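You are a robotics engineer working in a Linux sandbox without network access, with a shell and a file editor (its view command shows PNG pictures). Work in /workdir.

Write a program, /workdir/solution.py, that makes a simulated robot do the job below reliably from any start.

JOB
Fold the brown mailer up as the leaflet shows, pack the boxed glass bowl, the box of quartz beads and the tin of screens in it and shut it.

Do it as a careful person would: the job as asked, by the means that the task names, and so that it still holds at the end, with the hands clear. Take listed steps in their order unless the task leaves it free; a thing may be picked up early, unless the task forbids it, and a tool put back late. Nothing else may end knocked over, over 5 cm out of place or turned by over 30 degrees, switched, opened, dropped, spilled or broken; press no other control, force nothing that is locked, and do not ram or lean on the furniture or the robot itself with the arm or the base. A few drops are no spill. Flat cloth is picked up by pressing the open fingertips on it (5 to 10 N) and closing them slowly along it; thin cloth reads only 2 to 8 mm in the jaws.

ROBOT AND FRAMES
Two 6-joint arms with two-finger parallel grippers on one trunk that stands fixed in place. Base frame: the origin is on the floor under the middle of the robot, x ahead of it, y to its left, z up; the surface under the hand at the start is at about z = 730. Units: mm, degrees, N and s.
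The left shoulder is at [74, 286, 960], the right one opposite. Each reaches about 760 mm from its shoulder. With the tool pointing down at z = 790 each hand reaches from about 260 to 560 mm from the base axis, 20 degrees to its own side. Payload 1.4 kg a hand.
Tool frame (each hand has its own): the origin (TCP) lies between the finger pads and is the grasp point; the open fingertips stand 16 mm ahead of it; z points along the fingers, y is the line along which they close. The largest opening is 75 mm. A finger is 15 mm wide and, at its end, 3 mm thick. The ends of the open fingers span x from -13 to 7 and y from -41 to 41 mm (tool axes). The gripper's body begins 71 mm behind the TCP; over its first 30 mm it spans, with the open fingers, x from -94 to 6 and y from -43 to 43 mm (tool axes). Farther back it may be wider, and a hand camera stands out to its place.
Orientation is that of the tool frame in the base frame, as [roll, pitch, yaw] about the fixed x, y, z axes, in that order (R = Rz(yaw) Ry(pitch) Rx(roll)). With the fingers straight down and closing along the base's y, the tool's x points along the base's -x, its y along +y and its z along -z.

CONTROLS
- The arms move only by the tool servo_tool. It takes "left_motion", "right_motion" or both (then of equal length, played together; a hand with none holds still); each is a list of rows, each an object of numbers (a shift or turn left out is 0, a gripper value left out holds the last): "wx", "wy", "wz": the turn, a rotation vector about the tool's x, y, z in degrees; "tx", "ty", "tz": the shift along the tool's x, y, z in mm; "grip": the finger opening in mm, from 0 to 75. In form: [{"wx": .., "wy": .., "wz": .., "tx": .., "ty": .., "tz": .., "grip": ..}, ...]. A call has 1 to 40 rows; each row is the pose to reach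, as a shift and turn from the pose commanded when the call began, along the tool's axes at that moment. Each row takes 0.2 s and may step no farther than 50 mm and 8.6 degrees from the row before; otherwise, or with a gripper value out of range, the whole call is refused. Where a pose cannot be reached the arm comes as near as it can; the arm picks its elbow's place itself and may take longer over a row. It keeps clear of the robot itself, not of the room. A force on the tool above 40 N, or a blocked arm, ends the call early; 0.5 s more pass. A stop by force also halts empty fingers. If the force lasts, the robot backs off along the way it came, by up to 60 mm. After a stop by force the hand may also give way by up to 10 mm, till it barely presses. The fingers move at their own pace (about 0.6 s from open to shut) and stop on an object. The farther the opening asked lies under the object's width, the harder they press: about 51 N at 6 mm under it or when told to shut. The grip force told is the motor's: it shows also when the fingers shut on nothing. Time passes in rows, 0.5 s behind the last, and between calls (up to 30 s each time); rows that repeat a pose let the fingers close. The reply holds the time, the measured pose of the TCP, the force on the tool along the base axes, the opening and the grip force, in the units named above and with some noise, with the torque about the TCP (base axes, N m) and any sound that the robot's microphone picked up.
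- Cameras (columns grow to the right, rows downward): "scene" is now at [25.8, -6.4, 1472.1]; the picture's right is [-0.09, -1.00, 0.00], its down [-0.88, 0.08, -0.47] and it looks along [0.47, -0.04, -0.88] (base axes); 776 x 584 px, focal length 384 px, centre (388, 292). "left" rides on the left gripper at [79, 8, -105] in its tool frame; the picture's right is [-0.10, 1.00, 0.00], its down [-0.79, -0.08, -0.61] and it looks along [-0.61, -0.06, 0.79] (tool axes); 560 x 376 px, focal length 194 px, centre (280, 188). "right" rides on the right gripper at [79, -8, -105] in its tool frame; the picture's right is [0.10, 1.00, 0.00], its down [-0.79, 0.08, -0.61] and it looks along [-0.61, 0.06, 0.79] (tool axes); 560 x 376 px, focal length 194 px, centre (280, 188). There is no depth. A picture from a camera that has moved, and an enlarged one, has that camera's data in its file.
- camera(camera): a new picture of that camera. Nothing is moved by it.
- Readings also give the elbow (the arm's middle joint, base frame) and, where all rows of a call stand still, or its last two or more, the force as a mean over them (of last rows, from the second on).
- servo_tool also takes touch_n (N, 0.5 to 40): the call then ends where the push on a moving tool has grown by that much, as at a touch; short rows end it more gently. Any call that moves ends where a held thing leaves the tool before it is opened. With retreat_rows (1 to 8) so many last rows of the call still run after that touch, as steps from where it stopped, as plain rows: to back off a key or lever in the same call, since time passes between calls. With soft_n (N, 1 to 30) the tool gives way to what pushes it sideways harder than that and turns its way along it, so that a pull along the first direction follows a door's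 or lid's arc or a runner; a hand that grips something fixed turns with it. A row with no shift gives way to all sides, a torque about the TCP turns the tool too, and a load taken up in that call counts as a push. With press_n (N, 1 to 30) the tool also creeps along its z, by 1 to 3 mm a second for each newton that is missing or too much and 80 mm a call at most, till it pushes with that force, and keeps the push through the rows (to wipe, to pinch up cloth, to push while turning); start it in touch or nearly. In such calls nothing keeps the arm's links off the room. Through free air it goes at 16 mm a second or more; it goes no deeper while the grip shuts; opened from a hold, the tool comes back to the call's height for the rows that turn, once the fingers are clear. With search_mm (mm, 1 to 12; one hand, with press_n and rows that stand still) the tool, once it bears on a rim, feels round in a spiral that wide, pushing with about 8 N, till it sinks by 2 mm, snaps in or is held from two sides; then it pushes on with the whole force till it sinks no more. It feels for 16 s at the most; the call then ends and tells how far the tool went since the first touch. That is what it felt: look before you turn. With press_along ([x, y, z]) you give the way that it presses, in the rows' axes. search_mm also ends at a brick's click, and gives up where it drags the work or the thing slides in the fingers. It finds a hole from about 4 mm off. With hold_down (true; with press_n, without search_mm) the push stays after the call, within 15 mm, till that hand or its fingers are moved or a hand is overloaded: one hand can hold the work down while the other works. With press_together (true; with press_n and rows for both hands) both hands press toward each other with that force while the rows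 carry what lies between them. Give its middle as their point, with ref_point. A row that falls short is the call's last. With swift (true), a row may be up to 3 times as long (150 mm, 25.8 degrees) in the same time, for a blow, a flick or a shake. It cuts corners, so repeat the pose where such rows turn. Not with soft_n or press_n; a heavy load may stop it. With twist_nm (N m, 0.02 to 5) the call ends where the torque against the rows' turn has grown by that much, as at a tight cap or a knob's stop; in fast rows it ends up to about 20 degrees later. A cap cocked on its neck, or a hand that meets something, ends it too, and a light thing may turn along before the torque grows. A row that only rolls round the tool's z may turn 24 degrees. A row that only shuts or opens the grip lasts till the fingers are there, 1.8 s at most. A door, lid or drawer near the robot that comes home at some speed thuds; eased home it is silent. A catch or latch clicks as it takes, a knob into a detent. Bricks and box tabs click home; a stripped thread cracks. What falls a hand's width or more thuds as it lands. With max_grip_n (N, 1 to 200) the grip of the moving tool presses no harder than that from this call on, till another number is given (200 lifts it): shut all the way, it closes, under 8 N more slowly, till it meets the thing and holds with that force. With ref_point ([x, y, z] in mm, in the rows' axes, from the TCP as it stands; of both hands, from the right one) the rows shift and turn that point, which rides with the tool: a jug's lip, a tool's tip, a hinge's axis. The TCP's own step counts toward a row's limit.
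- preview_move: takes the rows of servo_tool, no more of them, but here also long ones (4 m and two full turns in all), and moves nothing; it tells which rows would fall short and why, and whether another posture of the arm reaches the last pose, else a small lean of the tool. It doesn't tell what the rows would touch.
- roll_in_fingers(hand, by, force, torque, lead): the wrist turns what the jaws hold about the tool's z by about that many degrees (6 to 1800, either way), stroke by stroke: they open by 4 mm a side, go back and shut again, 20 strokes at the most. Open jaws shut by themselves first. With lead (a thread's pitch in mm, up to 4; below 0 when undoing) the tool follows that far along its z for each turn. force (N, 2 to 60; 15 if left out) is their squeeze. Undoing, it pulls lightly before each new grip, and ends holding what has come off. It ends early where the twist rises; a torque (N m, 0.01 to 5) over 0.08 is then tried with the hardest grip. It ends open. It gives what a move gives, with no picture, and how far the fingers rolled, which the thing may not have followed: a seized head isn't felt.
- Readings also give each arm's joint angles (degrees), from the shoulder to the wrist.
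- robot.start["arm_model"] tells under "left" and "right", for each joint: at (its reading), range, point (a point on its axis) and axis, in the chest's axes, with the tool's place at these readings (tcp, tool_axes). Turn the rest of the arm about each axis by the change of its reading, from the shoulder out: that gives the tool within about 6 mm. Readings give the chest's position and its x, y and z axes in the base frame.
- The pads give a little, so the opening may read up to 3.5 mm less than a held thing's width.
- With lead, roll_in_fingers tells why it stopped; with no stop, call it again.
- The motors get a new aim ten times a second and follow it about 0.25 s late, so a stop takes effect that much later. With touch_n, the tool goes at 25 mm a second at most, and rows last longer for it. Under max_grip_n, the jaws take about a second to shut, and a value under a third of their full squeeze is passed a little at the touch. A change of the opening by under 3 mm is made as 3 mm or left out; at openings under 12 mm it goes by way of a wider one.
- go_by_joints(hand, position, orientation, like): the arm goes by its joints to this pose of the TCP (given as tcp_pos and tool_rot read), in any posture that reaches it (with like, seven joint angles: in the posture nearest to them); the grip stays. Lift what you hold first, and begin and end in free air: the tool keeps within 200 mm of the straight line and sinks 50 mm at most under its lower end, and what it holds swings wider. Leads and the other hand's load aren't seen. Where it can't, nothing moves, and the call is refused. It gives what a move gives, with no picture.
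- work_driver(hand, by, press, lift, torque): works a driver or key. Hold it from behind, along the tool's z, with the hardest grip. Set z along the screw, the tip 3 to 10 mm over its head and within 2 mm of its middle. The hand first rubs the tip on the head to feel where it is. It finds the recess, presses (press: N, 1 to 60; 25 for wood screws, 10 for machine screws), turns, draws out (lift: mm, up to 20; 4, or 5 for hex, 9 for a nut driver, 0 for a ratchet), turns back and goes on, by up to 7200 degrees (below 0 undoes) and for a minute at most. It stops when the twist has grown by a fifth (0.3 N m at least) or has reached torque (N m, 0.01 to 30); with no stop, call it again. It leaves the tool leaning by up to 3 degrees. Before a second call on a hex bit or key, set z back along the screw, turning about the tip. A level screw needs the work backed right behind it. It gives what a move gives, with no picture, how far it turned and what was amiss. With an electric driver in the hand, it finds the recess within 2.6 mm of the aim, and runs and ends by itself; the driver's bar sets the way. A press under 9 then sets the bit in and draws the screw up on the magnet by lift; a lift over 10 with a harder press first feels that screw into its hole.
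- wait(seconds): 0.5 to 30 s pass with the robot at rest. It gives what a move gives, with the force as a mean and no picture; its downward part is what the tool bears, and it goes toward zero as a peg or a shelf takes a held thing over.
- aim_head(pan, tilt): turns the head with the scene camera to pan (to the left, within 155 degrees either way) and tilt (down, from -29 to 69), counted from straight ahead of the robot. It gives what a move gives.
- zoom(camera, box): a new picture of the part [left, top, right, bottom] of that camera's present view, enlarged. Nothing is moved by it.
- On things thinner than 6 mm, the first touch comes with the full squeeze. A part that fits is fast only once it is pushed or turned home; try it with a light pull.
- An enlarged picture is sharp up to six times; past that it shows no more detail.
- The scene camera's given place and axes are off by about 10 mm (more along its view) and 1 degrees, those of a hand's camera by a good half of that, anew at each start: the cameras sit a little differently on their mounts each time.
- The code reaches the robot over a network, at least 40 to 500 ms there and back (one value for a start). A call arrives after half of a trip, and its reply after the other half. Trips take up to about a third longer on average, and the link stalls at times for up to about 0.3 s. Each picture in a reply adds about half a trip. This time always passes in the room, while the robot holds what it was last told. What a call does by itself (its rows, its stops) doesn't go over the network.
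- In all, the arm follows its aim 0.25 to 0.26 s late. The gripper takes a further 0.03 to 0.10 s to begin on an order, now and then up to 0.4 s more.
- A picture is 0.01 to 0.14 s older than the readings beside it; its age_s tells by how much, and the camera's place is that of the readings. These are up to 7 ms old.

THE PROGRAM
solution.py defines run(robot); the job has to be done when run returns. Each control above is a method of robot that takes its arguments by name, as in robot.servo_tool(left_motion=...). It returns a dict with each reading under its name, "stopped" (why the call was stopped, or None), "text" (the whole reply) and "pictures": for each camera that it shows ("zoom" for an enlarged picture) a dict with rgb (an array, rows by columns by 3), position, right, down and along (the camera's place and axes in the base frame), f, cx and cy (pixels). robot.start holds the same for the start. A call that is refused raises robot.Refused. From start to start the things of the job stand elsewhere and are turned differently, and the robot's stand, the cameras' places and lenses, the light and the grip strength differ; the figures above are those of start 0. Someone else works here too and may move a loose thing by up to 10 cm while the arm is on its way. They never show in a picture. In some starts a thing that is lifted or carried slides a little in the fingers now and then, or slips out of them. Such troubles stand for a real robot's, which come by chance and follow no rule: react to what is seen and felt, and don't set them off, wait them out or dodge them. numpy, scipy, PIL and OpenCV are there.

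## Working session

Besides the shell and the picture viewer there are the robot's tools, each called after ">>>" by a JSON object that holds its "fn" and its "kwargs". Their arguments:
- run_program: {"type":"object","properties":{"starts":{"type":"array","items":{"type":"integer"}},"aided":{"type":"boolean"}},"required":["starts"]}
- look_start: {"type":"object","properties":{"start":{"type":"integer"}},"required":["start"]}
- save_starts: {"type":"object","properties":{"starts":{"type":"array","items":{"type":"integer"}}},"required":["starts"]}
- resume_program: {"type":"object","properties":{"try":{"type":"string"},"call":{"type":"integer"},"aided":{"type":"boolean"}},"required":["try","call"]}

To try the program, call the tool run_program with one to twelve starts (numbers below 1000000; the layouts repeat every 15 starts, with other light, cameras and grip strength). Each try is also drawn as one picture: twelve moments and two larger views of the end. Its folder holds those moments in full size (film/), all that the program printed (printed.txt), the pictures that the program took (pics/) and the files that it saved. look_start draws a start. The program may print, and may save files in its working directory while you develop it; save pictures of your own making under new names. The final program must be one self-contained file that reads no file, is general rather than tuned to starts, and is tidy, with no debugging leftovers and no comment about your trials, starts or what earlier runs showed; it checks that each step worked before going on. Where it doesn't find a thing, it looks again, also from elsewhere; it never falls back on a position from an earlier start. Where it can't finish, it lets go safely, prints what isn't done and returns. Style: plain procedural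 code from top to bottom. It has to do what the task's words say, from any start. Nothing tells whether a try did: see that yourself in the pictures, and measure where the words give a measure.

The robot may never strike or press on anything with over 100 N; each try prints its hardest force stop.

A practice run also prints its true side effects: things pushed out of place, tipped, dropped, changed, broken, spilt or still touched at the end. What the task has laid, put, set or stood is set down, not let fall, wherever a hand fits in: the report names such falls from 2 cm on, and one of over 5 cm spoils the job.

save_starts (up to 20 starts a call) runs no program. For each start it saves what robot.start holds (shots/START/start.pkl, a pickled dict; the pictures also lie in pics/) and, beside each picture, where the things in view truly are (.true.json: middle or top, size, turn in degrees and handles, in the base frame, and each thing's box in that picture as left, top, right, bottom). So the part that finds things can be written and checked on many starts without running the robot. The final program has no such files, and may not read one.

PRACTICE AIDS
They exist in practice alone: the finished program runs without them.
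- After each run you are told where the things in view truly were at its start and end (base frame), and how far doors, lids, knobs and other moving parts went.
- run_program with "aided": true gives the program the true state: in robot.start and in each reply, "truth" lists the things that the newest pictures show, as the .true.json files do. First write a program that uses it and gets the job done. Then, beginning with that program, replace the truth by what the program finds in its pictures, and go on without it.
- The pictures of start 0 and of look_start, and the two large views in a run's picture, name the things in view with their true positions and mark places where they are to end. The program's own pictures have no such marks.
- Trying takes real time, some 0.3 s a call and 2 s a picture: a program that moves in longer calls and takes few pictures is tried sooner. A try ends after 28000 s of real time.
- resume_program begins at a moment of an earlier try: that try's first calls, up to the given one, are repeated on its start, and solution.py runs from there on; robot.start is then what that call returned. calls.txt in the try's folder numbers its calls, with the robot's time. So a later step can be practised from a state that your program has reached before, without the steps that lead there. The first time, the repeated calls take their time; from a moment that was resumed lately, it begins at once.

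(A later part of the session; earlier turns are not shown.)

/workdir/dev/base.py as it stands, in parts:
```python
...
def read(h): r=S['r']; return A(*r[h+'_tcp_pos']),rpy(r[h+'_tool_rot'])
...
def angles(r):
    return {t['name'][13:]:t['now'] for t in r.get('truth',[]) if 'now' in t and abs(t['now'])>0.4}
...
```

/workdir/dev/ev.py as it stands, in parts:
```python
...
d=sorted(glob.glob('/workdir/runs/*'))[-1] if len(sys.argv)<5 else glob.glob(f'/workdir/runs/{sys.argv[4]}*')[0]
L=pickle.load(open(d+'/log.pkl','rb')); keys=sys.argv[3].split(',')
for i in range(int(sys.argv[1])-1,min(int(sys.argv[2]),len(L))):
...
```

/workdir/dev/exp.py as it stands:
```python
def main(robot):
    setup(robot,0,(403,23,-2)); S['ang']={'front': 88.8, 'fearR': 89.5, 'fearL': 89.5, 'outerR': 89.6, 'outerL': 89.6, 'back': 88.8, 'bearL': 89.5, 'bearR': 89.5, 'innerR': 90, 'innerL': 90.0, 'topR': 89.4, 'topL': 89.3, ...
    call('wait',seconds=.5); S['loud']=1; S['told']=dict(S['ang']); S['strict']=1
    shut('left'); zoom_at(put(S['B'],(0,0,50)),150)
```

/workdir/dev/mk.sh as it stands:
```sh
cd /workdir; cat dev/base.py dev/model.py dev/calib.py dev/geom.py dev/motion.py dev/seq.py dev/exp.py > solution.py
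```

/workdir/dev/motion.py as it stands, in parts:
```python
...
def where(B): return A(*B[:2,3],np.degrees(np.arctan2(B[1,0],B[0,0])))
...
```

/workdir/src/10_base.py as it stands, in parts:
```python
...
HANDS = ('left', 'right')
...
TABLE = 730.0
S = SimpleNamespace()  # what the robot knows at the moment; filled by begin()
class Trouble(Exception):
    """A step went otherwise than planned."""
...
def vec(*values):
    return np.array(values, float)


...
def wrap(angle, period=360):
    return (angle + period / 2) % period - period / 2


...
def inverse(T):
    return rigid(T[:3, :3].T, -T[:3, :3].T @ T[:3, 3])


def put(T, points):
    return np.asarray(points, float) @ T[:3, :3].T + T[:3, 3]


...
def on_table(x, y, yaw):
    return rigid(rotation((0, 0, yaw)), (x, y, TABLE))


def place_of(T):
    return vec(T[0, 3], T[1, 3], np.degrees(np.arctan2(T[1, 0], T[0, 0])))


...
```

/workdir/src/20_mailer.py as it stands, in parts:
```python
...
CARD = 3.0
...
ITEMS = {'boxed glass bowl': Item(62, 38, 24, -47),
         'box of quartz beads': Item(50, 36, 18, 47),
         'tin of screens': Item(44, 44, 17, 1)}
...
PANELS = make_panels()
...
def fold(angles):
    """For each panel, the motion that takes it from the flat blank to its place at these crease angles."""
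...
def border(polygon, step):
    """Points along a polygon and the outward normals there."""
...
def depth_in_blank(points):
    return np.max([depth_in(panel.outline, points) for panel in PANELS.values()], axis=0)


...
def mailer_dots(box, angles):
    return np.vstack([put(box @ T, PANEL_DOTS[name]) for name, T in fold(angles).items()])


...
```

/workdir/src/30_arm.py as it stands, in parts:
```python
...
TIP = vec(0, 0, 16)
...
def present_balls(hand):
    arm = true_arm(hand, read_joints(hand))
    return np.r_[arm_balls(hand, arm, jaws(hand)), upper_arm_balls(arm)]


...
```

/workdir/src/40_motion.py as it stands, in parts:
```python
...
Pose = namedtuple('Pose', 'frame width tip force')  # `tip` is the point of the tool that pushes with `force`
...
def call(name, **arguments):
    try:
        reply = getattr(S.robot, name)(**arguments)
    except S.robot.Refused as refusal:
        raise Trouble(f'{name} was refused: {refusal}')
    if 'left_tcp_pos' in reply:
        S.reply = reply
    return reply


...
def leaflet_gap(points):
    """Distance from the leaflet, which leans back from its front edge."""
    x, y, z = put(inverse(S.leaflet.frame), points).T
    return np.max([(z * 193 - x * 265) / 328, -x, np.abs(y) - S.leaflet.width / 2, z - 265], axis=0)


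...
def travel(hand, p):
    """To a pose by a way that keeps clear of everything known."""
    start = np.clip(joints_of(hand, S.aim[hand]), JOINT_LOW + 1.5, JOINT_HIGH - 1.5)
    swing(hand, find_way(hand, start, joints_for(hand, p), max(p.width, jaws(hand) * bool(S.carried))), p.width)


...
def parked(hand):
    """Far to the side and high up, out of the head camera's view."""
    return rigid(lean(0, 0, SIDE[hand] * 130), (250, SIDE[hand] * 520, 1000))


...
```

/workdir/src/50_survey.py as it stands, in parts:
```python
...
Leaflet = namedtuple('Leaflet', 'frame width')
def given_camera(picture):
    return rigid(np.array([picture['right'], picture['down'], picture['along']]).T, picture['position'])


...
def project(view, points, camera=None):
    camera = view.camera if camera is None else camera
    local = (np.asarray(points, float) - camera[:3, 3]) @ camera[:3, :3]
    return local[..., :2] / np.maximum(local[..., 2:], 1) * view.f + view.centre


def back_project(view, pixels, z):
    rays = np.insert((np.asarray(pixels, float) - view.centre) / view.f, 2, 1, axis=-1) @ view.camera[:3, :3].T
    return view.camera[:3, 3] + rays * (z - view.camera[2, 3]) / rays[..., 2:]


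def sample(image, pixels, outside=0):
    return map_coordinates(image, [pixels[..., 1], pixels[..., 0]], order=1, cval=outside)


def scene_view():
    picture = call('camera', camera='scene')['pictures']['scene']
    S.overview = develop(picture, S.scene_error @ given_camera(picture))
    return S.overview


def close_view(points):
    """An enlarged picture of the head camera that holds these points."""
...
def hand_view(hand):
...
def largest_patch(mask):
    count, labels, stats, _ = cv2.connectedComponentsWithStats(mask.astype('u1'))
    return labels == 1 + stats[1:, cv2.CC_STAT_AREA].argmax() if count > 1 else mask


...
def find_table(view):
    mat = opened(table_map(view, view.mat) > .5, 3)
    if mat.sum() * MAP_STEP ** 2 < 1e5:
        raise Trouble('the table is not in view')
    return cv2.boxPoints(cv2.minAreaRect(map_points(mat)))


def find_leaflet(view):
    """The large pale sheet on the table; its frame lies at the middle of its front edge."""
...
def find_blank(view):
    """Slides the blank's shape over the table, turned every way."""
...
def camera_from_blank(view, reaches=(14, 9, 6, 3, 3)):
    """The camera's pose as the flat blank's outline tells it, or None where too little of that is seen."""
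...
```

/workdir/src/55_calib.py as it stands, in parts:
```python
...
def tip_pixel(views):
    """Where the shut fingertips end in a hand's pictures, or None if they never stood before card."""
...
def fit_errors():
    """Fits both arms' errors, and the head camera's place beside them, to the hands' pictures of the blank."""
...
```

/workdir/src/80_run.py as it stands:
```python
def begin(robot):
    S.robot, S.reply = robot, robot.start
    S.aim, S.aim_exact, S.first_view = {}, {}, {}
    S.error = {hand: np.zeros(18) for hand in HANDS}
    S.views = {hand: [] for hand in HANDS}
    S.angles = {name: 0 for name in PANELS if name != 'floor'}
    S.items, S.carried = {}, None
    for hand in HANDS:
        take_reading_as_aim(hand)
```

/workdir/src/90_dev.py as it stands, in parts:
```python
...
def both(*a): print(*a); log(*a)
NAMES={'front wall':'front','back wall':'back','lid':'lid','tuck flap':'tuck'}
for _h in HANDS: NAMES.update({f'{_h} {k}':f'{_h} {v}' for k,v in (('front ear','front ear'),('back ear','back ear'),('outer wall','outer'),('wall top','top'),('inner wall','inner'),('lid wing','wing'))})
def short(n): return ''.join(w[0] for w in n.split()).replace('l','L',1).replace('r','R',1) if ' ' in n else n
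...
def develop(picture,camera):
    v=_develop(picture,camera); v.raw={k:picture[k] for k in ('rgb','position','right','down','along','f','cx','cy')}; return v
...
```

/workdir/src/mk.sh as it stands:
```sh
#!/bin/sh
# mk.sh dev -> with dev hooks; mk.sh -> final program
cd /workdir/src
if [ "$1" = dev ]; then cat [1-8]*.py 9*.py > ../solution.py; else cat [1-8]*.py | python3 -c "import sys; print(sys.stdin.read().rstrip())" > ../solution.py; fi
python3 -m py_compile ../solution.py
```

>>> {"fn": "run_program", "kwargs": {"starts": [4,2], "aided": true}}

```text
start 4: the program ran to its end; ended at 190 s after 64 calls; force stops 0; side effects: none; picture: runs/082_start4/film.png
truly, at the start (base frame, mm): brown mailer middle [440.0, 262.0, 731.0], turned -30.0 degrees; boxed glass bowl middle [525.0, -84.0, 742.0], turned 131.0 degrees; brown mailer inside top [442.0, 265.0, 733.0], turned -30.0 degrees; box of quartz beads middle [339.0, 0.0, 739.0], turned 45.0 degrees; tin of screens middle [424.0, -84.0, 739.0], turned -62.0 degrees; brown mailer left outer wall middle [327.0, 327.0, 731.0], turned to 0.0 degrees (shut 90.0, open 0.0); brown mailer left back ear middle [380.0, 403.0, 731.0], turned to 0.0 degrees (shut 90.0, open 0.0); brown mailer back wall middle [486.0, 342.0, 731.0], turned to 0.0 degrees (shut 90.0, open 0.0); brown mailer left wall top middle [297.0, 345.0, 731.0], turned to 0.0 degrees (shut 90.0, open 0.0); brown mailer left inner wall middle [267.0, 362.0, 731.0], turned to 0.0 degrees (shut 90.0, open 0.0); brown mailer left front ear middle [288.0, 244.0, 731.0], turned to -0.0 degrees (shut 90.0, open 0.0); brown mailer front wall middle [393.0, 182.0, 731.0], turned to 0.0 degrees (shut 90.0, open 0.0); brown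 mailer left lid wing middle [438.0, 478.0, 731.0], turned to 0.0 degrees (shut 90.0, open 0.0); brown mailer lid middle [532.0, 421.0, 731.0], turned to 0.0 degrees (shut 90.0, open 0.0); brown mailer right back ear middle [591.0, 280.0, 731.0], turned to 0.0 degrees (shut 90.0, open 0.0); brown mailer right outer wall middle [552.0, 196.0, 731.0], turned to 0.0 degrees (shut 90.0, open 0.0)
truly, at the end (base frame, mm): brown mailer middle [411.0, 226.0, 731.0], turned -37.0 degrees; boxed glass bowl middle [525.0, -84.0, 742.0], turned 131.0 degrees; brown mailer inside top [413.0, 229.0, 733.0], turned -37.0 degrees; box of quartz beads middle [339.0, 0.0, 739.0], turned 45.0 degrees; tin of screens middle [424.0, -84.0, 739.0], turned -62.0 degrees; brown mailer back wall middle [467.0, 300.0, 731.0], turned to 0.0 degrees (shut 90.0, open 0.0); brown mailer front wall middle [356.0, 151.0, 732.0], turned to 0.1 degrees (shut 90.0, open 0.0); brown mailer left outer wall middle [307.0, 303.0, 732.0], turned to 0.1 degrees (shut 90.0, open 0.0); brown mailer left back ear middle [367.0, 372.0, 732.0], turned to 0.1 degrees (shut 90.0, open 0.0); brown mailer right outer wall middle [515.0, 148.0, 732.0], turned to 0.8 degrees (shut 90.0, open 0.0); brown mailer right back ear middle [564.0, 226.0, 732.0], turned to 0.1 degrees (shut 90.0, open 0.0); brown mailer lid middle [521.0, 374.0, 732.0], turned to 0.0 degrees (shut 90.0, open 0.0); brown mailer left wall top middle [279.0, 324.0, 732.0], turned to -0.0 degrees (shut 90.0, open 0.0); brown mailer right wall top middle [543.0, 127.0, 732.0], turned to 0.7 degrees (shut 90.0, open 0.0); brown mailer left front ear middle [258.0, 225.0, 732.0], turned to 0.0 degrees (shut 90.0, open 0.0); brown mailer right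 front ear middle [455.0, 79.0, 732.0], turned to 0.0 degrees (shut 90.0, open 0.0)
truly, parts that move: brown mailer left outer wall turns from 90 (shut) to 0 (open) degrees: 0 at the start, 0 to 0.2 on the way, 0.1 at the end; brown mailer left back ear turns from 90 (shut) to 0 (open) degrees: 0 at the start, 0 to 0.1 on the way, 0.1 at the end; brown mailer back wall turns from 90 (shut) to 0 (open) degrees: 0 at the start, 0 to 0 on the way, 0 at the end; brown mailer left wall top turns from 90 (shut) to 0 (open) degrees: 0 at the start, 0 to 0 on the way, -0 at the end; brown mailer left inner wall turns from 90 (shut) to 0 (open) degrees: 0 at the start, 0 to 0 on the way, 0 at the end; brown mailer left front ear turns from 90 (shut) to 0 (open) degrees: -0 at the start, -0 to -0 on the way, 0 at the end; brown mailer front wall turns from 90 (shut) to 0 (open) degrees: 0 at the start, 0 to 0.1 on the way, 0.1 at the end; brown mailer left lid wing turns from 90 (shut) to 0 (open) degrees: 0 at the start, 0 to 0 on the way, -0 at the end
[451.5 277.5  60. ] [439.7 261.9  60. ] [[256.0, 563.0], [262.0, -329.0], [810.0, -326.0], [805.0, 566.0]] [ 600.5 -105.2    1. ] None
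t 204 [432.8 265.3  60. ] [439.7 262.   60. ] {'left': array([-0.3,  0.6,  0.3,  0.8,  2.6,  0.7, -0.7, -1.1, -1.7, -0.2, -1.4, -0.2, -1.9,  0.2,  5.9,  1. , -0.4,  0. ]), 'right': array([ 0.3,  0.5,  0.6,  0. , -0.3, -0.9,  0.8,  1.4,  2.5,  0.3, -1.1,  0.1,  2.2,  4.7,  4.6,  0.5, -0.2,  0.1])} [7, 5]
e [-15.5   4.3  -1.1] [420.4 232.2  56.1]
[385. 245.  15.] [421.  232.   56.1]
e [-18.2   5.4  -1.1] [409.8 225.6  53.3]
[385. 245.  15.] [411.  225.6  53.2]
t 266

start 2: the program ran to its end; ended at 159 s after 64 calls; force stops 0; side effects: none; picture: runs/082_start2/film.png
truly, at the start (base frame, mm): brown mailer middle [490.0, 275.0, 731.0], turned -74.0 degrees; boxed glass bowl middle [506.0, -167.0, 742.0], turned 54.0 degrees; brown mailer inside top [493.0, 276.0, 733.0], turned -74.0 degrees; box of quartz beads middle [413.0, -119.0, 739.0], turned -29.0 degrees; tin of screens middle [433.0, 16.0, 739.0], turned 64.0 degrees; brown mailer front wall middle [400.0, 249.0, 731.0], turned to 0.0 degrees (shut 90.0, open 0.0); brown mailer left front ear middle [368.0, 367.0, 731.0], turned to -0.0 degrees (shut 90.0, open 0.0); brown mailer right front ear middle [435.0, 132.0, 731.0], turned to -0.0 degrees (shut 90.0, open 0.0); brown mailer left outer wall middle [454.0, 400.0, 731.0], turned to 0.0 degrees (shut 90.0, open 0.0); brown mailer right outer wall middle [526.0, 150.0, 731.0], turned to 0.0 degrees (shut 90.0, open 0.0); brown mailer right inner wall middle [545.0, 84.0, 731.0], turned to 0.0 degrees (shut 90.0, open 0.0); brown mailer left wall top middle [444.0, 433.0, 731.0], turned to 0.0 degrees (shut 90.0, open 0.0); brown mailer right wall top middle [535.0, 117.0, 731.0], turned to 0.0 degrees (shut 90.0,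 open 0.0); brown mailer back wall middle [579.0, 301.0, 731.0], turned to -0.0 degrees (shut 90.0, open 0.0); brown mailer left inner wall middle [434.0, 466.0, 731.0], turned to 0.0 degrees (shut 90.0, open 0.0); brown mailer left back ear middle [544.0, 418.0, 731.0], turned to 0.0 degrees (shut 90.0, open 0.0)
truly, at the end (base frame, mm): brown mailer middle [390.0, 245.0, 731.0], turned -73.0 degrees; boxed glass bowl middle [506.0, -167.0, 742.0], turned 54.0 degrees; brown mailer inside top [393.0, 246.0, 733.0], turned -73.0 degrees; box of quartz beads middle [413.0, -119.0, 739.0], turned -29.0 degrees; tin of screens middle [387.0, -1.0, 739.0], turned 72.0 degrees; brown mailer back wall middle [479.0, 273.0, 732.0], turned to 0.0 degrees (shut 90.0, open 0.0); brown mailer front wall middle [301.0, 217.0, 732.0], turned to 0.1 degrees (shut 90.0, open 0.0); brown mailer right back ear middle [514.0, 156.0, 732.0], turned to 0.1 degrees (shut 90.0, open 0.0); brown mailer right outer wall middle [429.0, 121.0, 732.0], turned to 0.0 degrees (shut 90.0, open 0.0); brown mailer left back ear middle [440.0, 389.0, 732.0], turned to 0.1 degrees (shut 90.0, open 0.0); brown mailer left outer wall middle [351.0, 369.0, 732.0], turned to 0.2 degrees (shut 90.0, open 0.0); brown mailer lid middle [566.0, 300.0, 732.0], turned to -0.0 degrees (shut 90.0, open 0.0); brown mailer right wall top middle [439.0, 88.0, 732.0], turned to 0.0 degrees (shut 90.0, open 0.0); brown mailer left wall top middle [340.0, 403.0, 732.0], turned to -0.0 degrees (shut 90.0, open 0.0); brown mailer right front ear middle [339.0, 101.0, 732.0], turned to 0.0 degrees (shut 90.0, open 0.0); brown mailer left front ear middle [265.0, 335.0, 732.0], turned to 0.0 degrees (shut 90.0, open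 0.0)
truly, parts that move: brown mailer front wall turns from 90 (shut) to 0 (open) degrees: 0 at the start, 0 to 0.1 on the way, 0.1 at the end; brown mailer left front ear turns from 90 (shut) to 0 (open) degrees: -0 at the start, -0 to -0 on the way, 0 at the end; brown mailer right front ear turns from 90 (shut) to 0 (open) degrees: -0 at the start, -0 to -0 on the way, 0 at the end; brown mailer left outer wall turns from 90 (shut) to 0 (open) degrees: 0 at the start, 0 to 0.2 on the way, 0.2 at the end; brown mailer right outer wall turns from 90 (shut) to 0 (open) degrees: 0 at the start, 0 to 0.2 on the way, 0 at the end; brown mailer right inner wall turns from 90 (shut) to 0 (open) degrees: 0 at the start, 0 to 0 on the way, 0 at the end; brown mailer left wall top turns from 90 (shut) to 0 (open) degrees: 0 at the start, 0 to 0 on the way, -0 at the end; brown mailer right wall top turns from 90 (shut) to 0 (open) degrees: 0 at the start, 0 to 0 on the way, 0 at the end
[487.5 271.5  16. ] [489.4 275.2  16. ] [[243.0, -396.0], [792.0, -396.0], [792.0, 492.0], [243.0, 492.0]] [ 592.  -174.1    3. ] [ 691. -168.  863.  -87.    0.]
t 176 [486.  277.3  16.6] [489.4 275.2  16. ] {'left': array([ 0.5, -0.2, -0. ,  1.2, -1.1, -3. ,  2.3,  2. , -1.2,  0. , -0.5,  0.2,  1.8, -1.1,  6.7,  0.3, -0. ,  0.3]), 'right': array([ 0.2, -0.2,  1.5, -2.8,  1.2,  1.3, -2.3, -2. ,  3.8, -0. , -0.8,  0.1,  1.2,  1.5,  3.2, -0. , -0.4,  0.9])} [7, 6]
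THING MOVED 59 tin of screens [433.  16. 739.  64.   0.] [399.   4. 739.  68.   0.] 
e [-4.1 -0.9 -1.7] [404.  246.   17.1]
[385. 245.  15.] [404.  246.   17.1]
THING MOVED 63 tin of screens [399.   4. 739.  68.   0.] [387.  -1. 739.  72.   0.] 
e [-5.4  0.1 -1.9] [389.6 245.2  17.3]
[385. 245.  15.] [389.6 245.2  17.3]
t 236
```

```bash
cd /workdir; cat runs/082_start4/log.txt | head -30; sed -n 1,64p runs/082_start4/calls.txt | awk '{printf "%s:%s ",$2,substr($4,1,2)}'; cat > src/lib.py <<'E'
import glob,time,pickle,json,sys
for f in sorted(glob.glob('/workdir/src/[1-8]*.py')): exec(compile(open(f).read(),f,'exec'))
np.set_printoptions(precision=1,suppress=True,linewidth=200)
def load(d):
    raw={**d['raw'],'rgb':cv2.imdecode(d['raw']['rgb'],1)}; v=develop(raw,d['camera']); v.joints,v.mount,v.raw=d['joints'],d['mount'],raw; return v
def show(ims,cols=3,w=520):
    ims=[cv2.resize(np.ascontiguousarray(i),(w,int(w*.72)),interpolation=cv2.INTER_AREA) for i in ims]; ims+=[ims[0]*0]*(-len(ims)%cols)
    cv2.imwrite('/tmp/a.png',np.vstack([np.hstack(ims[i:i+cols]) for i in range(0,len(ims),cols)])[...,::-1])
E
cat > /tmp/t.py <<'E'
exec(open('/workdir/src/lib.py').read())
data,things,box,views=pickle.load(open('/workdir/runs/082_start4/data.pkl','rb'))
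V=[load(d) for d in data]; H={h:[load(d) for d in views[h]] for h in HANDS}
show([v.raw['rgb'] for v in V]+[H['left'][3].raw['rgb'],H['right'][3].raw['rgb']],w=420)
S.views=H; S.error={h:np.zeros(18) for h in HANDS}; S.box=on_table(*box); S.scene_error=np.eye(4); S.table=np.zeros((4,2)); S.leaflet=Leaflet(on_table(600,-100,0),420); S.items={}
t=time.time(); fit_errors(); print(time.time()-t,[tip_pixel(H[h]) for h in HANDS])
t=time.time(); camera_from_blank(H['left'][3]); print(time.time()-t)
E
python3 /tmp/t.py
```

```text
3 wait  box[440. 262.  60.]
[451.5 277.5  60. ] [439.7 261.9  60. ] [[256.0, 563.0], [262.0, -329.0], [810.0, -326.0], [805.0, 566.0]] [ 600.5 -105.2    1. ] None
12 travel view_blank:853<calibrate:893 l  8s
15 travel view_blank:853<calibrate:893 l  14s
18 travel view_blank:853<calibrate:894 l  13s
22 travel view_blank:853<calibrate:894 l  10s
25 travel view_blank:853<calibrate:894 l  10s
28 travel view_blank:853<calibrate:894 l  10s
32 travel view_blank:853<calibrate:894 l  15s
35 travel calibrate:895 l  7s
36 travel view_blank:853<calibrate:893 r  8s
40 travel view_blank:853<calibrate:893 r  10s
43 travel view_blank:853<calibrate:894 r  8s
52 travel calibrate:895 r  9s
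t 204 [432.8 265.3  60. ] [439.7 262.   60. ] {'left': array([-0.3,  0.6,  0.3,  0.8,  2.6,  0.7, -0.7, -1.1, -1.7, -0.2, -1.4, -0.2, -1.9,  0.2,  5.9,  1. , -0.4,  0. ]), 'right': array([ 0.3,  0.5,  0.6,  0. , -0.3, -0.9,  0.8,  1.4,  2.5,  0.3, -1.1,  0.1,  2.2,  4.7,  4.6,  0.5, -0.2,  0.1])} [7, 5]
57 travel  l  5s
58  l [40  0  3] e [ 2  2 -2] F [ 3  0 14] w74.8  
e [-15.5   4.3  -1.1] [420.4 232.2  56.1]
60  l [40  0 40] e [-1  1 -2] F [-1  2 -1] w75.0  box[421. 232.  56.] 
[385. 245.  15.] [421.  232.   56.1]
62  l [40  0  3] e [ 1  1 -2] F [-1  3 14] w74.8  
e [-18.2   5.4  -1.1] [409.8 225.6  53.3]
64  l [40  0 40] e [-1  1 -2] F [-1 -1 -2] w75.0  box[411. 226.  53.] 
[385. 245.  15.] [411.  225.6  53.2]
t 266
4.0:se 5.1:go 6.7:wa 7.1:ca 10.8:se 11.9:go 13.3:wa 13.7:ca 15.4:ai 15.8:ca 16.9:zo 22.9:se 24.4:wa 24.8:ca 33.3:se 34.7:wa 35.0:ca 44.3:se 45.7:wa 46.1:ca 55.3:se 56.9:se 58.2:wa 58.6:ca 66.4:se 67.8:wa 68.2:ca 75.3:se 76.7:wa 77.1:ca 86.7:se 89.9:se 91.3:wa 91.8:ca 99.5:se 107.6:se 109.0:wa 109.4:ca 118.8:se 120.1:se 121.5:wa 121.9:ca 131.7:se 133.1:wa 133.5:ca 137.8:se 139.2:wa 139.6:ca 143.6:se 145.0:wa 145.4:ca 156.2:se 156.6:ca 157.2:zo 157.8:zo 158.5:zo 164.1:se 166.8:se 171.6:se 175.8:se 178.5:se 181.3:se 185.8:se 190.1:se 2.617342472076416 [array([283.1, 168.5]), array([278. , 159.8])]
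0.07193422317504883
```

View /tmp/a.png

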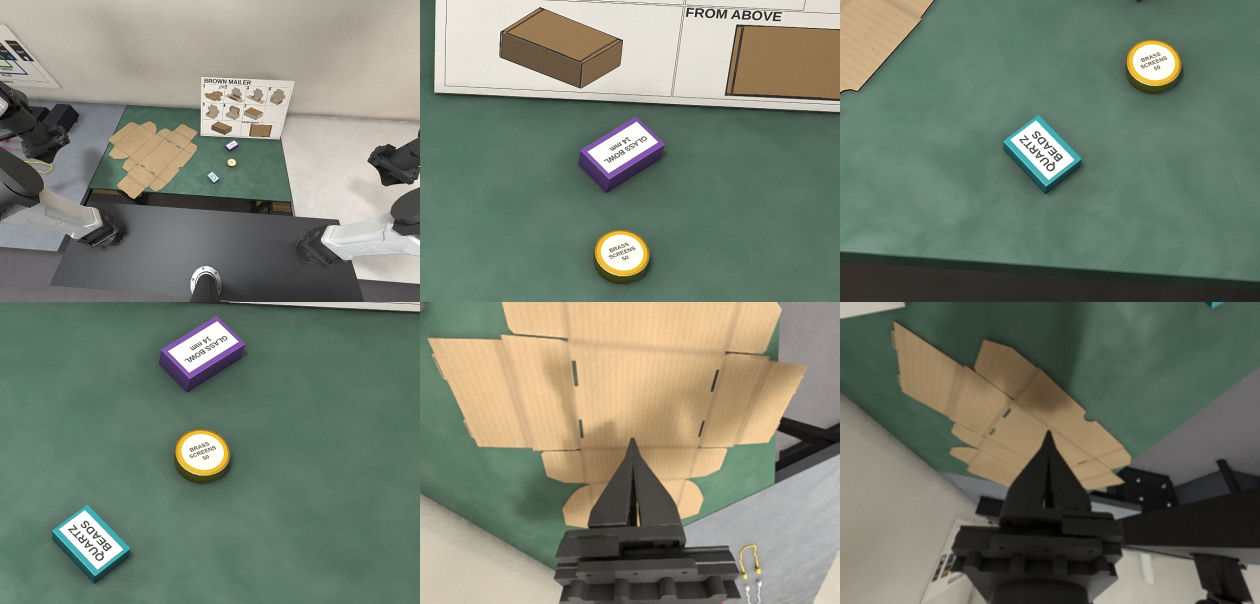

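```bash
cd /workdir/runs; for r in 082_start4 082_start2 081_start0 064_start0 070_start0 054_start0; do echo $r $(tail -1 $r/calls.txt); ls -l --time-style=full-iso $r | awk '{print "   ",$7,$9}' | sed 's/\.[0-9]* / /' | tr '\n' ' '; echo; done; ls -l --time-style=full-iso ../solution.py ../src/mk.sh; nproc
```

```text
082_start4 64 190.1 s servo_tool
          00:00:00 calls.txt     18:38:02 data.pkl     18:39:11 film     00:00:00 film.png     18:38:59 log.txt     18:38:02 pics     18:38:59 printed.txt     18:34:31 solution.py 
082_start2 64 158.6 s servo_tool
          00:00:00 calls.txt     18:37:33 data.pkl     18:38:40 film     00:00:00 film.png     18:38:29 log.txt     18:37:33 pics     18:38:29 printed.txt     18:34:31 solution.py 
081_start0 341 945.7 s zoom
          00:00:00 calls.txt     18:20:18 film     00:00:00 film.png     18:19:31 log.pkl     18:19:31 pics     18:19:29 printed.txt     18:16:48 solution.py 
064_start0 182 504.3 s servo_tool
          00:00:00 calls.txt     15:57:30 film     00:00:00 film.png     15:57:02 log.pkl     15:56:10 pics     15:57:02 printed.txt     15:40:21 solution.py 
070_start0 206 558.9 s servo_tool
          00:00:00 calls.txt     16:46:15 film     00:00:00 film.png     16:45:51 log.pkl     16:45:51 printed.txt     16:40:23 solution.py 
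054_start0 117 328.6 s camera
          00:00:00 calls.txt     13:30:52 film     00:00:00 film.png     13:30:27 log.pkl     13:30:27 pics     13:30:17 printed.txt     13:21:20 solution.py 
-rw-r--r-- 1 agent agent 44277 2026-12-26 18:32:35.640036641 +0000 ../solution.py
-rw-r--r-- 1 agent agent   279 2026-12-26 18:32:35.631814705 +0000 ../src/mk.sh
2
```

```bash
cd /workdir/runs; for r in 05[4-9]* 06* 07* 080*; do n=$(ls $r/pics 2>/dev/null | grep png | tr '\n' ' '); [ -n "$n" ] && echo -n "$r: $n; "; done; cat > /tmp/t.py <<'E'
exec(open('/workdir/src/lib.py').read())
fs=[f for r in ('054','058','064','066','068','072','075','077','079','080') for f in sorted(glob.glob(f'/workdir/runs/{r}*/pics/*zoom.png'))[-1:]]
print(fs); show([cv2.imread(f)[...,::-1] for f in fs[:9]],w=480)
E
python3 /tmp/t.py
```

```text
054_start0: 000_left.png 000_right.png 000_scene.png 149_scene.png ; 055_start0: 000_left.png 000_right.png 000_scene.png 142_scene.png ; 056_start0: 000_left.png 000_right.png 000_scene.png ; 057_start0: 000_left.png 000_right.png 000_scene.png ; 058_start0: 000_left.png 000_right.png 000_scene.png 190_zoom.png ; 059_start0: 000_left.png 000_right.png 000_scene.png ; 060_start0: 000_left.png 000_right.png 000_scene.png ; 061_start0: 000_left.png 000_right.png 000_scene.png ; 062_start0: 000_left.png 000_right.png 000_scene.png ; 063_start0: 000_left.png 000_right.png 000_scene.png ; 064_start0: 000_left.png 000_right.png 000_scene.png 213_zoom.png ; 065_start0: 216_zoom.png 228_zoom.png ; 066_start0: 226_zoom.png 227_right.png 232_zoom.png ; 069_start0: 292_zoom.png ; 072_start0: 330_zoom.png ; 079_start0: 389_zoom.png ; 080_start0: 390_zoom.png ; ['/workdir/runs/058_start0/pics/190_zoom.png', '/workdir/runs/064_start0/pics/213_zoom.png', '/workdir/runs/066_start0/pics/232_zoom.png',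 '/workdir/runs/072_start0/pics/330_zoom.png', '/workdir/runs/079_start0/pics/389_zoom.png', '/workdir/runs/080_start0/pics/390_zoom.png']
```

View /tmp/a.png

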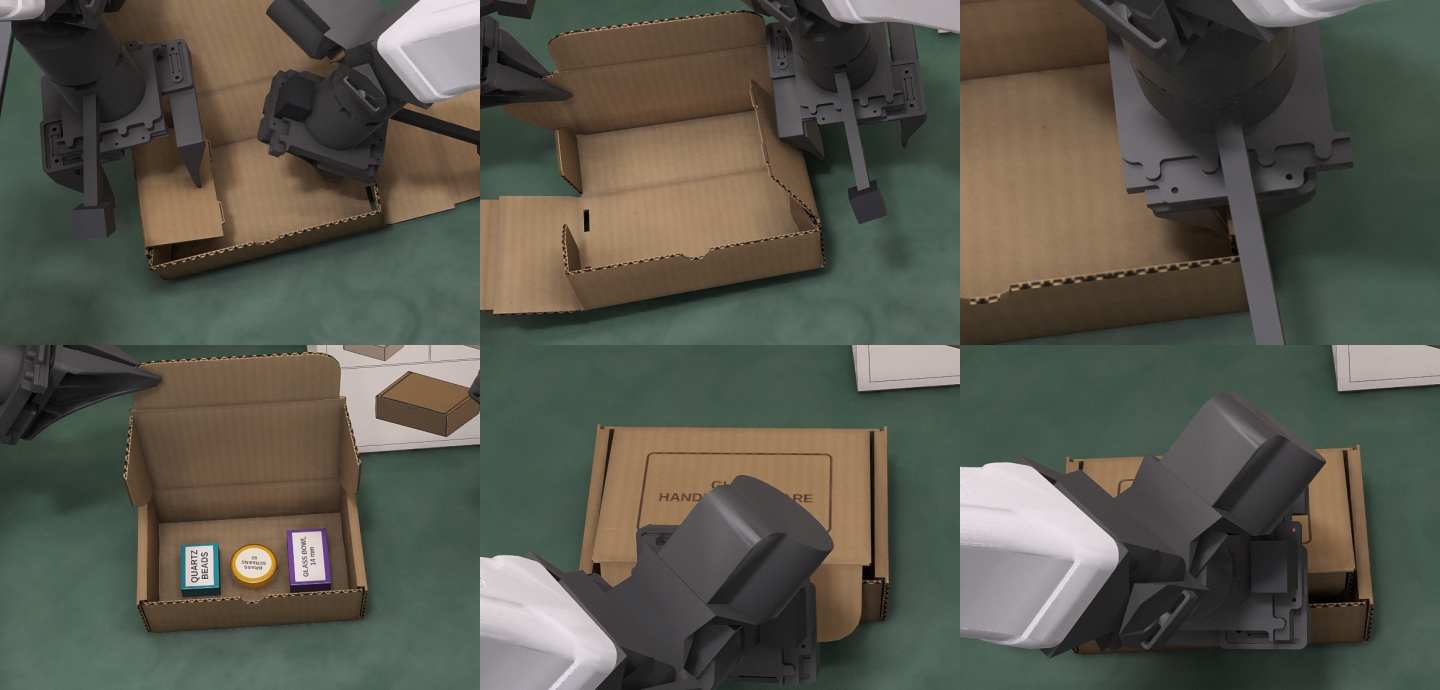

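```bash
cd /workdir/src; cat > 60_look.py <<'E'
# ---------------------------------------------------------------------------------------------- watching the mailer

def cut_edges():
    """For each panel, points on the middle of its cut edges and their normals."""
    edges = {}
    for name, panel in PANELS.items():
        points, normals = border(panel.outline, 4)
        free = depth_in_blank(points + normals * .6) < 0
        edges[name] = np.insert(points[free], 2, CARD / 2, axis=1), np.insert(normals[free], 2, 0, axis=1)
    return edges


CUT_EDGES = cut_edges()
PANEL_SOLIDS = {name: np.array([(*p, z) for z in (0, CARD) for p in panel.outline]) for name, panel in PANELS.items()}
PANEL_BOUNDS = np.array([(np.min(p.outline, axis=0), np.max(p.outline, axis=0)) for p in PANELS.values()])
DEGREES_PER_MM = {'back': .35, 'lid': .45, 'left outer': .6, 'right outer': .6}


def arms_in(view):
    mask = np.zeros(view.card.shape, 'u1')
    for hand in HANDS:
        balls = present_balls(hand)
        depths = (balls[:, :3] - view.camera[:3, 3]) @ view.camera[:3, 2]
        for pixel, depth, radius in zip(project(view, balls[:, :3]), depths, balls[:, 3]):
            if depth > 45 and np.abs(pixel).max() < 5000:
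                cv2.circle(mask, (int(pixel[0]), int(pixel[1])), int((radius * 1.15 + 3) * view.f / depth), 1, -1)
    return mask > 0


def weigh(view):
    """Adds to a view how much each pixel speaks for card, and for one of its dark, fluted cut edges."""
    view.scale = np.linalg.norm(S.box[:3, 3] - view.camera[:3, 3]) / view.f
    brightness = view.rgb[..., 0]
    evidence = np.clip((view.red + .02) / .1, -1, 1)
    evidence[(view.red > -.12) & ((view.blue > -.1) | (view.blue < -.7))] = -.3
    view.open = ~arms_in(view)
    view.evidence = evidence * np.where(view.open | (view.card + view.mat > 0), 1, 0).astype('f4')
    kernel = np.ones((2 * round(3 / view.scale) + 1,) * 2, 'u1')
    around = cv2.morphologyEx(brightness, cv2.MORPH_CLOSE, kernel)
    fluted = np.clip((1 - brightness / around) / .3, 0, 1) * (cv2.blur(view.card, kernel.shape) > .3)
    view.fluted = (cv2.GaussianBlur(fluted, (0, 0), 1 / view.scale) - .15) * view.open
    return view


def silhouette(view, frames):
    mask = np.zeros(view.card.shape, 'u1')
    for name, T in frames.items():
        corners = np.int32(np.clip(project(view, put(T, PANEL_SOLIDS[name])), -4000, 4000) * 16)
        cv2.fillConvexPoly(mask, cv2.convexHull(corners), 1, shift=4)
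    return mask


def edge_support(view, frames):
    """The length of the cut edges in sight that the picture bears out, less the length that it doesn't."""
    points = np.vstack([put(T, CUT_EDGES[name][0]) for name, T in frames.items()])
    normals = np.vstack([CUT_EDGES[name][1] @ T[:3, :3].T for name, T in frames.items()])
    eye = view.camera[:3, 3]
    facing = np.clip(((eye - points) * normals).sum(axis=1) / np.linalg.norm(eye - points, axis=1) / .3, 0, 1)
    points, facing = points[facing > 0], facing[facing > 0]
    stack = np.array(list(frames.values()))
    local = (np.r_[[eye], points] - stack[:, None, :3, 3]) @ stack[:, :3, :3] - (0, 0, CARD / 2)
    eyes, local = local[:, :1], local[:, 1:]
    crossing = local + (eyes - local) * (local[..., 2:] / (local[..., 2:] - eyes[..., 2:] + 1e-9))
    hidden = ((local[..., 2] * eyes[..., 2] < 0) & (np.abs(local[..., 2]) > 1)
              & ((crossing[..., :2] > PANEL_BOUNDS[:, :1]) & (crossing[..., :2] < PANEL_BOUNDS[:, 1:])).all(axis=2))
    return 4 * (sample(view.fluted, project(view, points)) * facing)[~hidden.any(axis=0)].sum()


def likeness(views, state):
    box = on_table(state['x'], state['y'], state['yaw'])
    frames = {name: box @ T for name, T in fold(state).items()}
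    total = 0
    for view in views:
        mask = silhouette(view, frames)
        total += cv2.mean(view.evidence, mask)[0] * cv2.countNonZero(mask) * view.scale ** 2
        total += 8 * edge_support(view, frames)
    return total


def fit_mailer(views, free, guesses):
    """Moves the model until it is most like the views. `guesses` are sets of angles to try besides the known ones."""
    state = {**S.angles, **dict(zip(('x', 'y', 'yaw'), place_of(S.box)))}
    scales = {'x': 1, 'y': 1, 'yaw': .35, **{name: DEGREES_PER_MM.get(name, 1) for name in free}}

    def merit(trial):
        return likeness(views, trial) - sum(np.hypot(1, trial[name] - S.angles[name]) for name in free) * .7

    def climb(state, names, steps):
        best = merit(state)
        for step in steps:
            for _ in range(6):
                before = best
                for name, sign in itertools.product(names, (1, -1)):
                    trial = {**state, name: state[name] + sign * step * scales[name]}
                    value = merit(trial)
                    if value > best:
                        state, best = trial, value
                if best == before:
                    break
        return state

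    for names, steps in ((['x', 'y', 'yaw'] + [name for name in free if name in ('front', 'back')], (18, 6, 2)),
                         (list(scales), (3, 1.2, .5))):
        state = climb(max([state] + [{**state, **guess} for guess in guesses], key=merit), names, steps)
    return state


def misfit(view):
    """The share of the model's outline that holds mat in the view."""
    mask = silhouette(view, {name: S.box @ T for name, T in fold(S.angles).items()})
    rim = (cv2.erode(mask, np.ones((5, 5), 'u1')) > cv2.erode(mask, np.ones((25, 25), 'u1'))) & view.open
    return 1 - view.card[rim].mean() if rim.sum() > 1000 else 1


def angles_between(name, low, high):
    return [{name: angle} for angle in np.arange(low, high + .1, 2.5)]


def look(guesses=(), hands=()):
    """Finds where the mailer lies and how far its loose panels stand, from a new picture."""
    free = sorted(S.loose | {name for guess in guesses for name in guess})
    for margin in (35, 130, 260):
        before = S.box
        dots = np.vstack([mailer_dots(S.box, {**S.angles, **guess})[::15] for guess in [{}, *guesses[::8]]])
        views = [close_view(np.r_[dots + (margin, margin, 0), dots - (margin, margin, 0)])]
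        views = [weigh(view) for view in views + [hand_view(hand) for hand in hands]]
        state = fit_mailer(views, free, guesses)
        S.box = on_table(state['x'], state['y'], state['yaw'])
        S.angles.update({name: state[name] for name in free})
        if misfit(views[0]) < .2 and np.linalg.norm((S.box - before)[:, 3]) < margin:
            return
    raise Trouble('the mailer does not look as it should')


# ---------------------------------------------------------------------------------------------- the three things

def item_colour(view, name):
    if name == 'boxed glass bowl':
        return (view.red > .1) & (view.blue > .3)
    if name == 'box of quartz beads':
        return (view.red < -.55) & (view.blue > -.12)
    return (view.blue < -.75) & (view.red > -.15)


def item_in(view, name, near=None, floor=0):
    """An item's place (x, y, yaw) by its coloured sides and white label, or None. `floor` is the height it lies at."""
    item = ITEMS[name]
    colour = item_colour(view, name)
    pixels = np.argwhere(colour)[:, ::-1]
    points = back_project(view, pixels, TABLE + floor + item.height * .7)
    low, high = S.table.min(axis=0) - 20, S.table.max(axis=0) + 20
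    keep = ((points[:, :2] > low) & (points[:, :2] < high)).all(axis=1) & (leaflet_gap(points) > 5)
    if near is not None:
        keep &= np.linalg.norm(points[:, :2] - near[:2], axis=1) < 170
    pixels, points = pixels[keep], points[keep]
    if len(points) < 12:
        return None
    some = points[::len(points) // 200 + 1]
    together = np.linalg.norm(points - some[(cdist(some, some) < 45).sum(axis=1).argmax()], axis=1) < 75
    hull = np.zeros(colour.shape, 'u1')
    cv2.fillConvexPoly(hull, cv2.convexHull(np.int32(pixels[together])), 1)
    pale = (hull > 0) & ~colour & (view.rgb.min(axis=2) > .6 * np.percentile(view.rgb.min(axis=2)[hull > 0], 97))
    label = largest_patch(pale & (np.abs(view.red) < .2) & (np.abs(view.blue) < .35))
    if label.sum() > .15 * hull.sum():
        face = back_project(view, np.argwhere(label)[:, ::-1], TABLE + floor + item.height)
    else:
        face = back_project(view, pixels[together], TABLE + floor + item.height / 2)
    (x, y), (a, b), yaw = cv2.minAreaRect(np.float32(face[:, :2]))
    return vec(x, y, wrap(yaw if a > b else yaw + 90, 180)) if .5 < max(a, b) / item.length < 1.5 else None


def find_item(name):
    """Looks for an item where it lay, then all over the table, then with the hands out of the way."""
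    for attempt in range(3):
        if attempt == 2:
            for hand in HANDS:
                travel(hand, Pose(inverse(S.box) @ parked(hand), 0, TIP, None))
        near = S.items.get(name) if attempt == 0 else item_in(scene_view(), name)
        if near is not None:
            place = item_in(close_view(vec(*near[:2], TABLE) + [(110, 110, 0), (-110, -110, 0)]), name, near)
            if place is not None:
                S.items[name] = place
                return place
    raise Trouble(f'the {name} is not in sight')


E
sed -i "s/    S.items, S.carried = {}, None/    S.items, S.carried, S.loose = {}, None, set()/" 80_run.py
cat > /tmp/t.py <<'E'
exec(open('/workdir/src/lib.py').read())
S.error={h:np.zeros(18) for h in HANDS}
for r in ('082_start4','082_start2'):
    data,things,box,views=pickle.load(open(f'/workdir/runs/{r}/data.pkl','rb')); V=[load(d) for d in data]
    fix=V[1].camera@inverse(V[1].given); V[0].camera=fix@V[0].given; S.table=find_table(V[0]); S.leaflet=find_leaflet(V[0]); S.box=find_blank(V[0])
    for n,v in zip(ITEMS,V[1:]): print(n,item_in(V[0],n),item_in(v,n),things[n])
log=pickle.load(open('/workdir/runs/009_start0/cal.pkl','rb')); z=log[0][2]; S.box=on_table(441,68,7); v=develop(z,given_camera(z)); fix=camera_from_blank(v,(20,12,6,4,4))@inverse(v.given)
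NAMES={'front wall':'front','back wall':'back','lid':'lid','tuck flap':'tuck'}
for _h in HANDS: NAMES.update({f'{_h} {k}':f'{_h} {v}' for k,v in (('front ear','front ear'),('back ear','back ear'),('outer wall','outer'),('wall top','top'),('inner wall','inner'),('lid wing','wing'))})
import cv2; ims=[]; S.error=pickle.load(open('/workdir/runs/009_start0/err.pkl','rb'))
for r,k in (('058',190),('064',213),('065',228),('069',292),('072',330)):
    d=glob.glob(f'/workdir/runs/{r}*')[0]; L=pickle.load(open(d+'/log.pkl','rb')); j=json.load(open(f'{d}/pics/{k}_zoom.json')); j['rgb']=cv2.imread(f'{d}/pics/{k}_zoom.png')[...,::-1]
    i=max(i for i,l in enumerate(L) if l[0]=='zoom'); ang={n:0 for n in PANELS if n!='floor'}
    if r>='069': ang.update({n:89.5 for n in ang if n.split()[-1] not in('lid','tuck','wing')})
    for l in L[:i+1]:
        if 'left_tcp_pos' in l[2]: S.reply=l[2]
        for t in l[2].get('truth',[]):
            if t['name'][13:] in NAMES and 'now' in t: ang[NAMES[t['name'][13:]]]=t['now']
            if t['name']=='brown mailer': B=vec(*t['centre'][:2],t['yaw']+90)
    S.box=on_table(*(B+(8,-7,3))); free=[n for n in ang if abs(ang[n])>3 and (r<'069' or 'wing' in n or n=='tuck')]; S.angles={n:a+(6 if n in free else 0) for n,a in ang.items()}
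    v=weigh(develop(j,fix@given_camera(j))); t=time.time(); st=fit_mailer([v],free,[]); S.box=on_table(st['x'],st['y'],st['yaw']); S.angles.update({n:st[n] for n in free})
    print(r,round(time.time()-t,1),place_of(S.box)-B,{n:(round(ang[n]),round(st[n]-ang[n])) for n in free},round(misfit(v),2))
    im=j['rgb'].copy()
    for n,T in fold(S.angles).items(): cv2.polylines(im,[np.int32(project(v,put(S.box@T,[(*p,1.5) for p in PANELS[n].outline]))*16)],True,(0,255,255),1,shift=4)
    if r in('064','072'): ims+=[im,np.repeat(np.uint8(v.evidence*127+128)[...,None],3,2),np.repeat(np.uint8(np.clip(v.fluted+.15,0,1)*255)[...,None],3,2)]
show(ims)
E
python3 /tmp/t.py
```

```text
boxed glass bowl [507.4 -78.2 -78.5] [518.8 -78.1 -49. ] [525. -84. 742. 131.   0.]
box of quartz beads [320.3   2.5  77.5] [333.3   3.8  44.7] [339.   0. 739.  45.   0.]
tin of screens [399.1 -79.5 -85.4] [418.3 -79.1  43.3] [424. -84. 739. -62.   0.]
boxed glass bowl [ 506.5 -163.7   54. ] [ 507.2 -163.    54.6] [ 506. -167.  742.   54.    0.]
box of quartz beads [ 412.  -114.4  -27.9] [ 413.3 -115.1  -28.2] [ 413. -119.  739.  -29.    0.]
tin of screens None [432.6  18.9   4.8] [433.  16. 739.  64.   0.]
058 1.0 [ 2.   5.  -0.8] {'front': (77, -13), 'back': (66, 4), 'left front ear': (104, 28), 'left back ear': (98, 6), 'left outer': (93, 5), 'left top': (17, 14), 'left inner': (92, 8), 'right front ear': (85, 5), 'right back ear': (83, 6)} 0.08
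064 1.1 [16.3 -1.  -2.4] {'front': (84, 14), 'back': (21, -17), 'lid': (87, 6), 'left front ear': (86, 7), 'left back ear': (84, -9), 'left outer': (16, -6), 'left wing': (-7, 18), 'right front ear': (104, 6), 'right back ear': (92, 6), 'right outer': (92, 6), 'right top': (16, 7), 'right inner': (11, 8)} 0.1
065 1.1 [ 1.  -2.   1.2] {'front': (84, -1), 'back': (80, -5), 'left front ear': (86, 9), 'left back ear': (84, -2), 'left outer': (15, 2), 'right front ear': (86, 2), 'right back ear': (87, 9), 'right outer': (51, 4), 'right top': (54, 7), 'right inner': (58, 8)} 0.01
069 0.4 [0. 0. 0.] {'left wing': (47, 1), 'right wing': (46, 1)} 0.02
072 0.3 [-0.5  0.5  0.4] {'left wing': (82, 1), 'right wing': (81, 0)} 0.06
```

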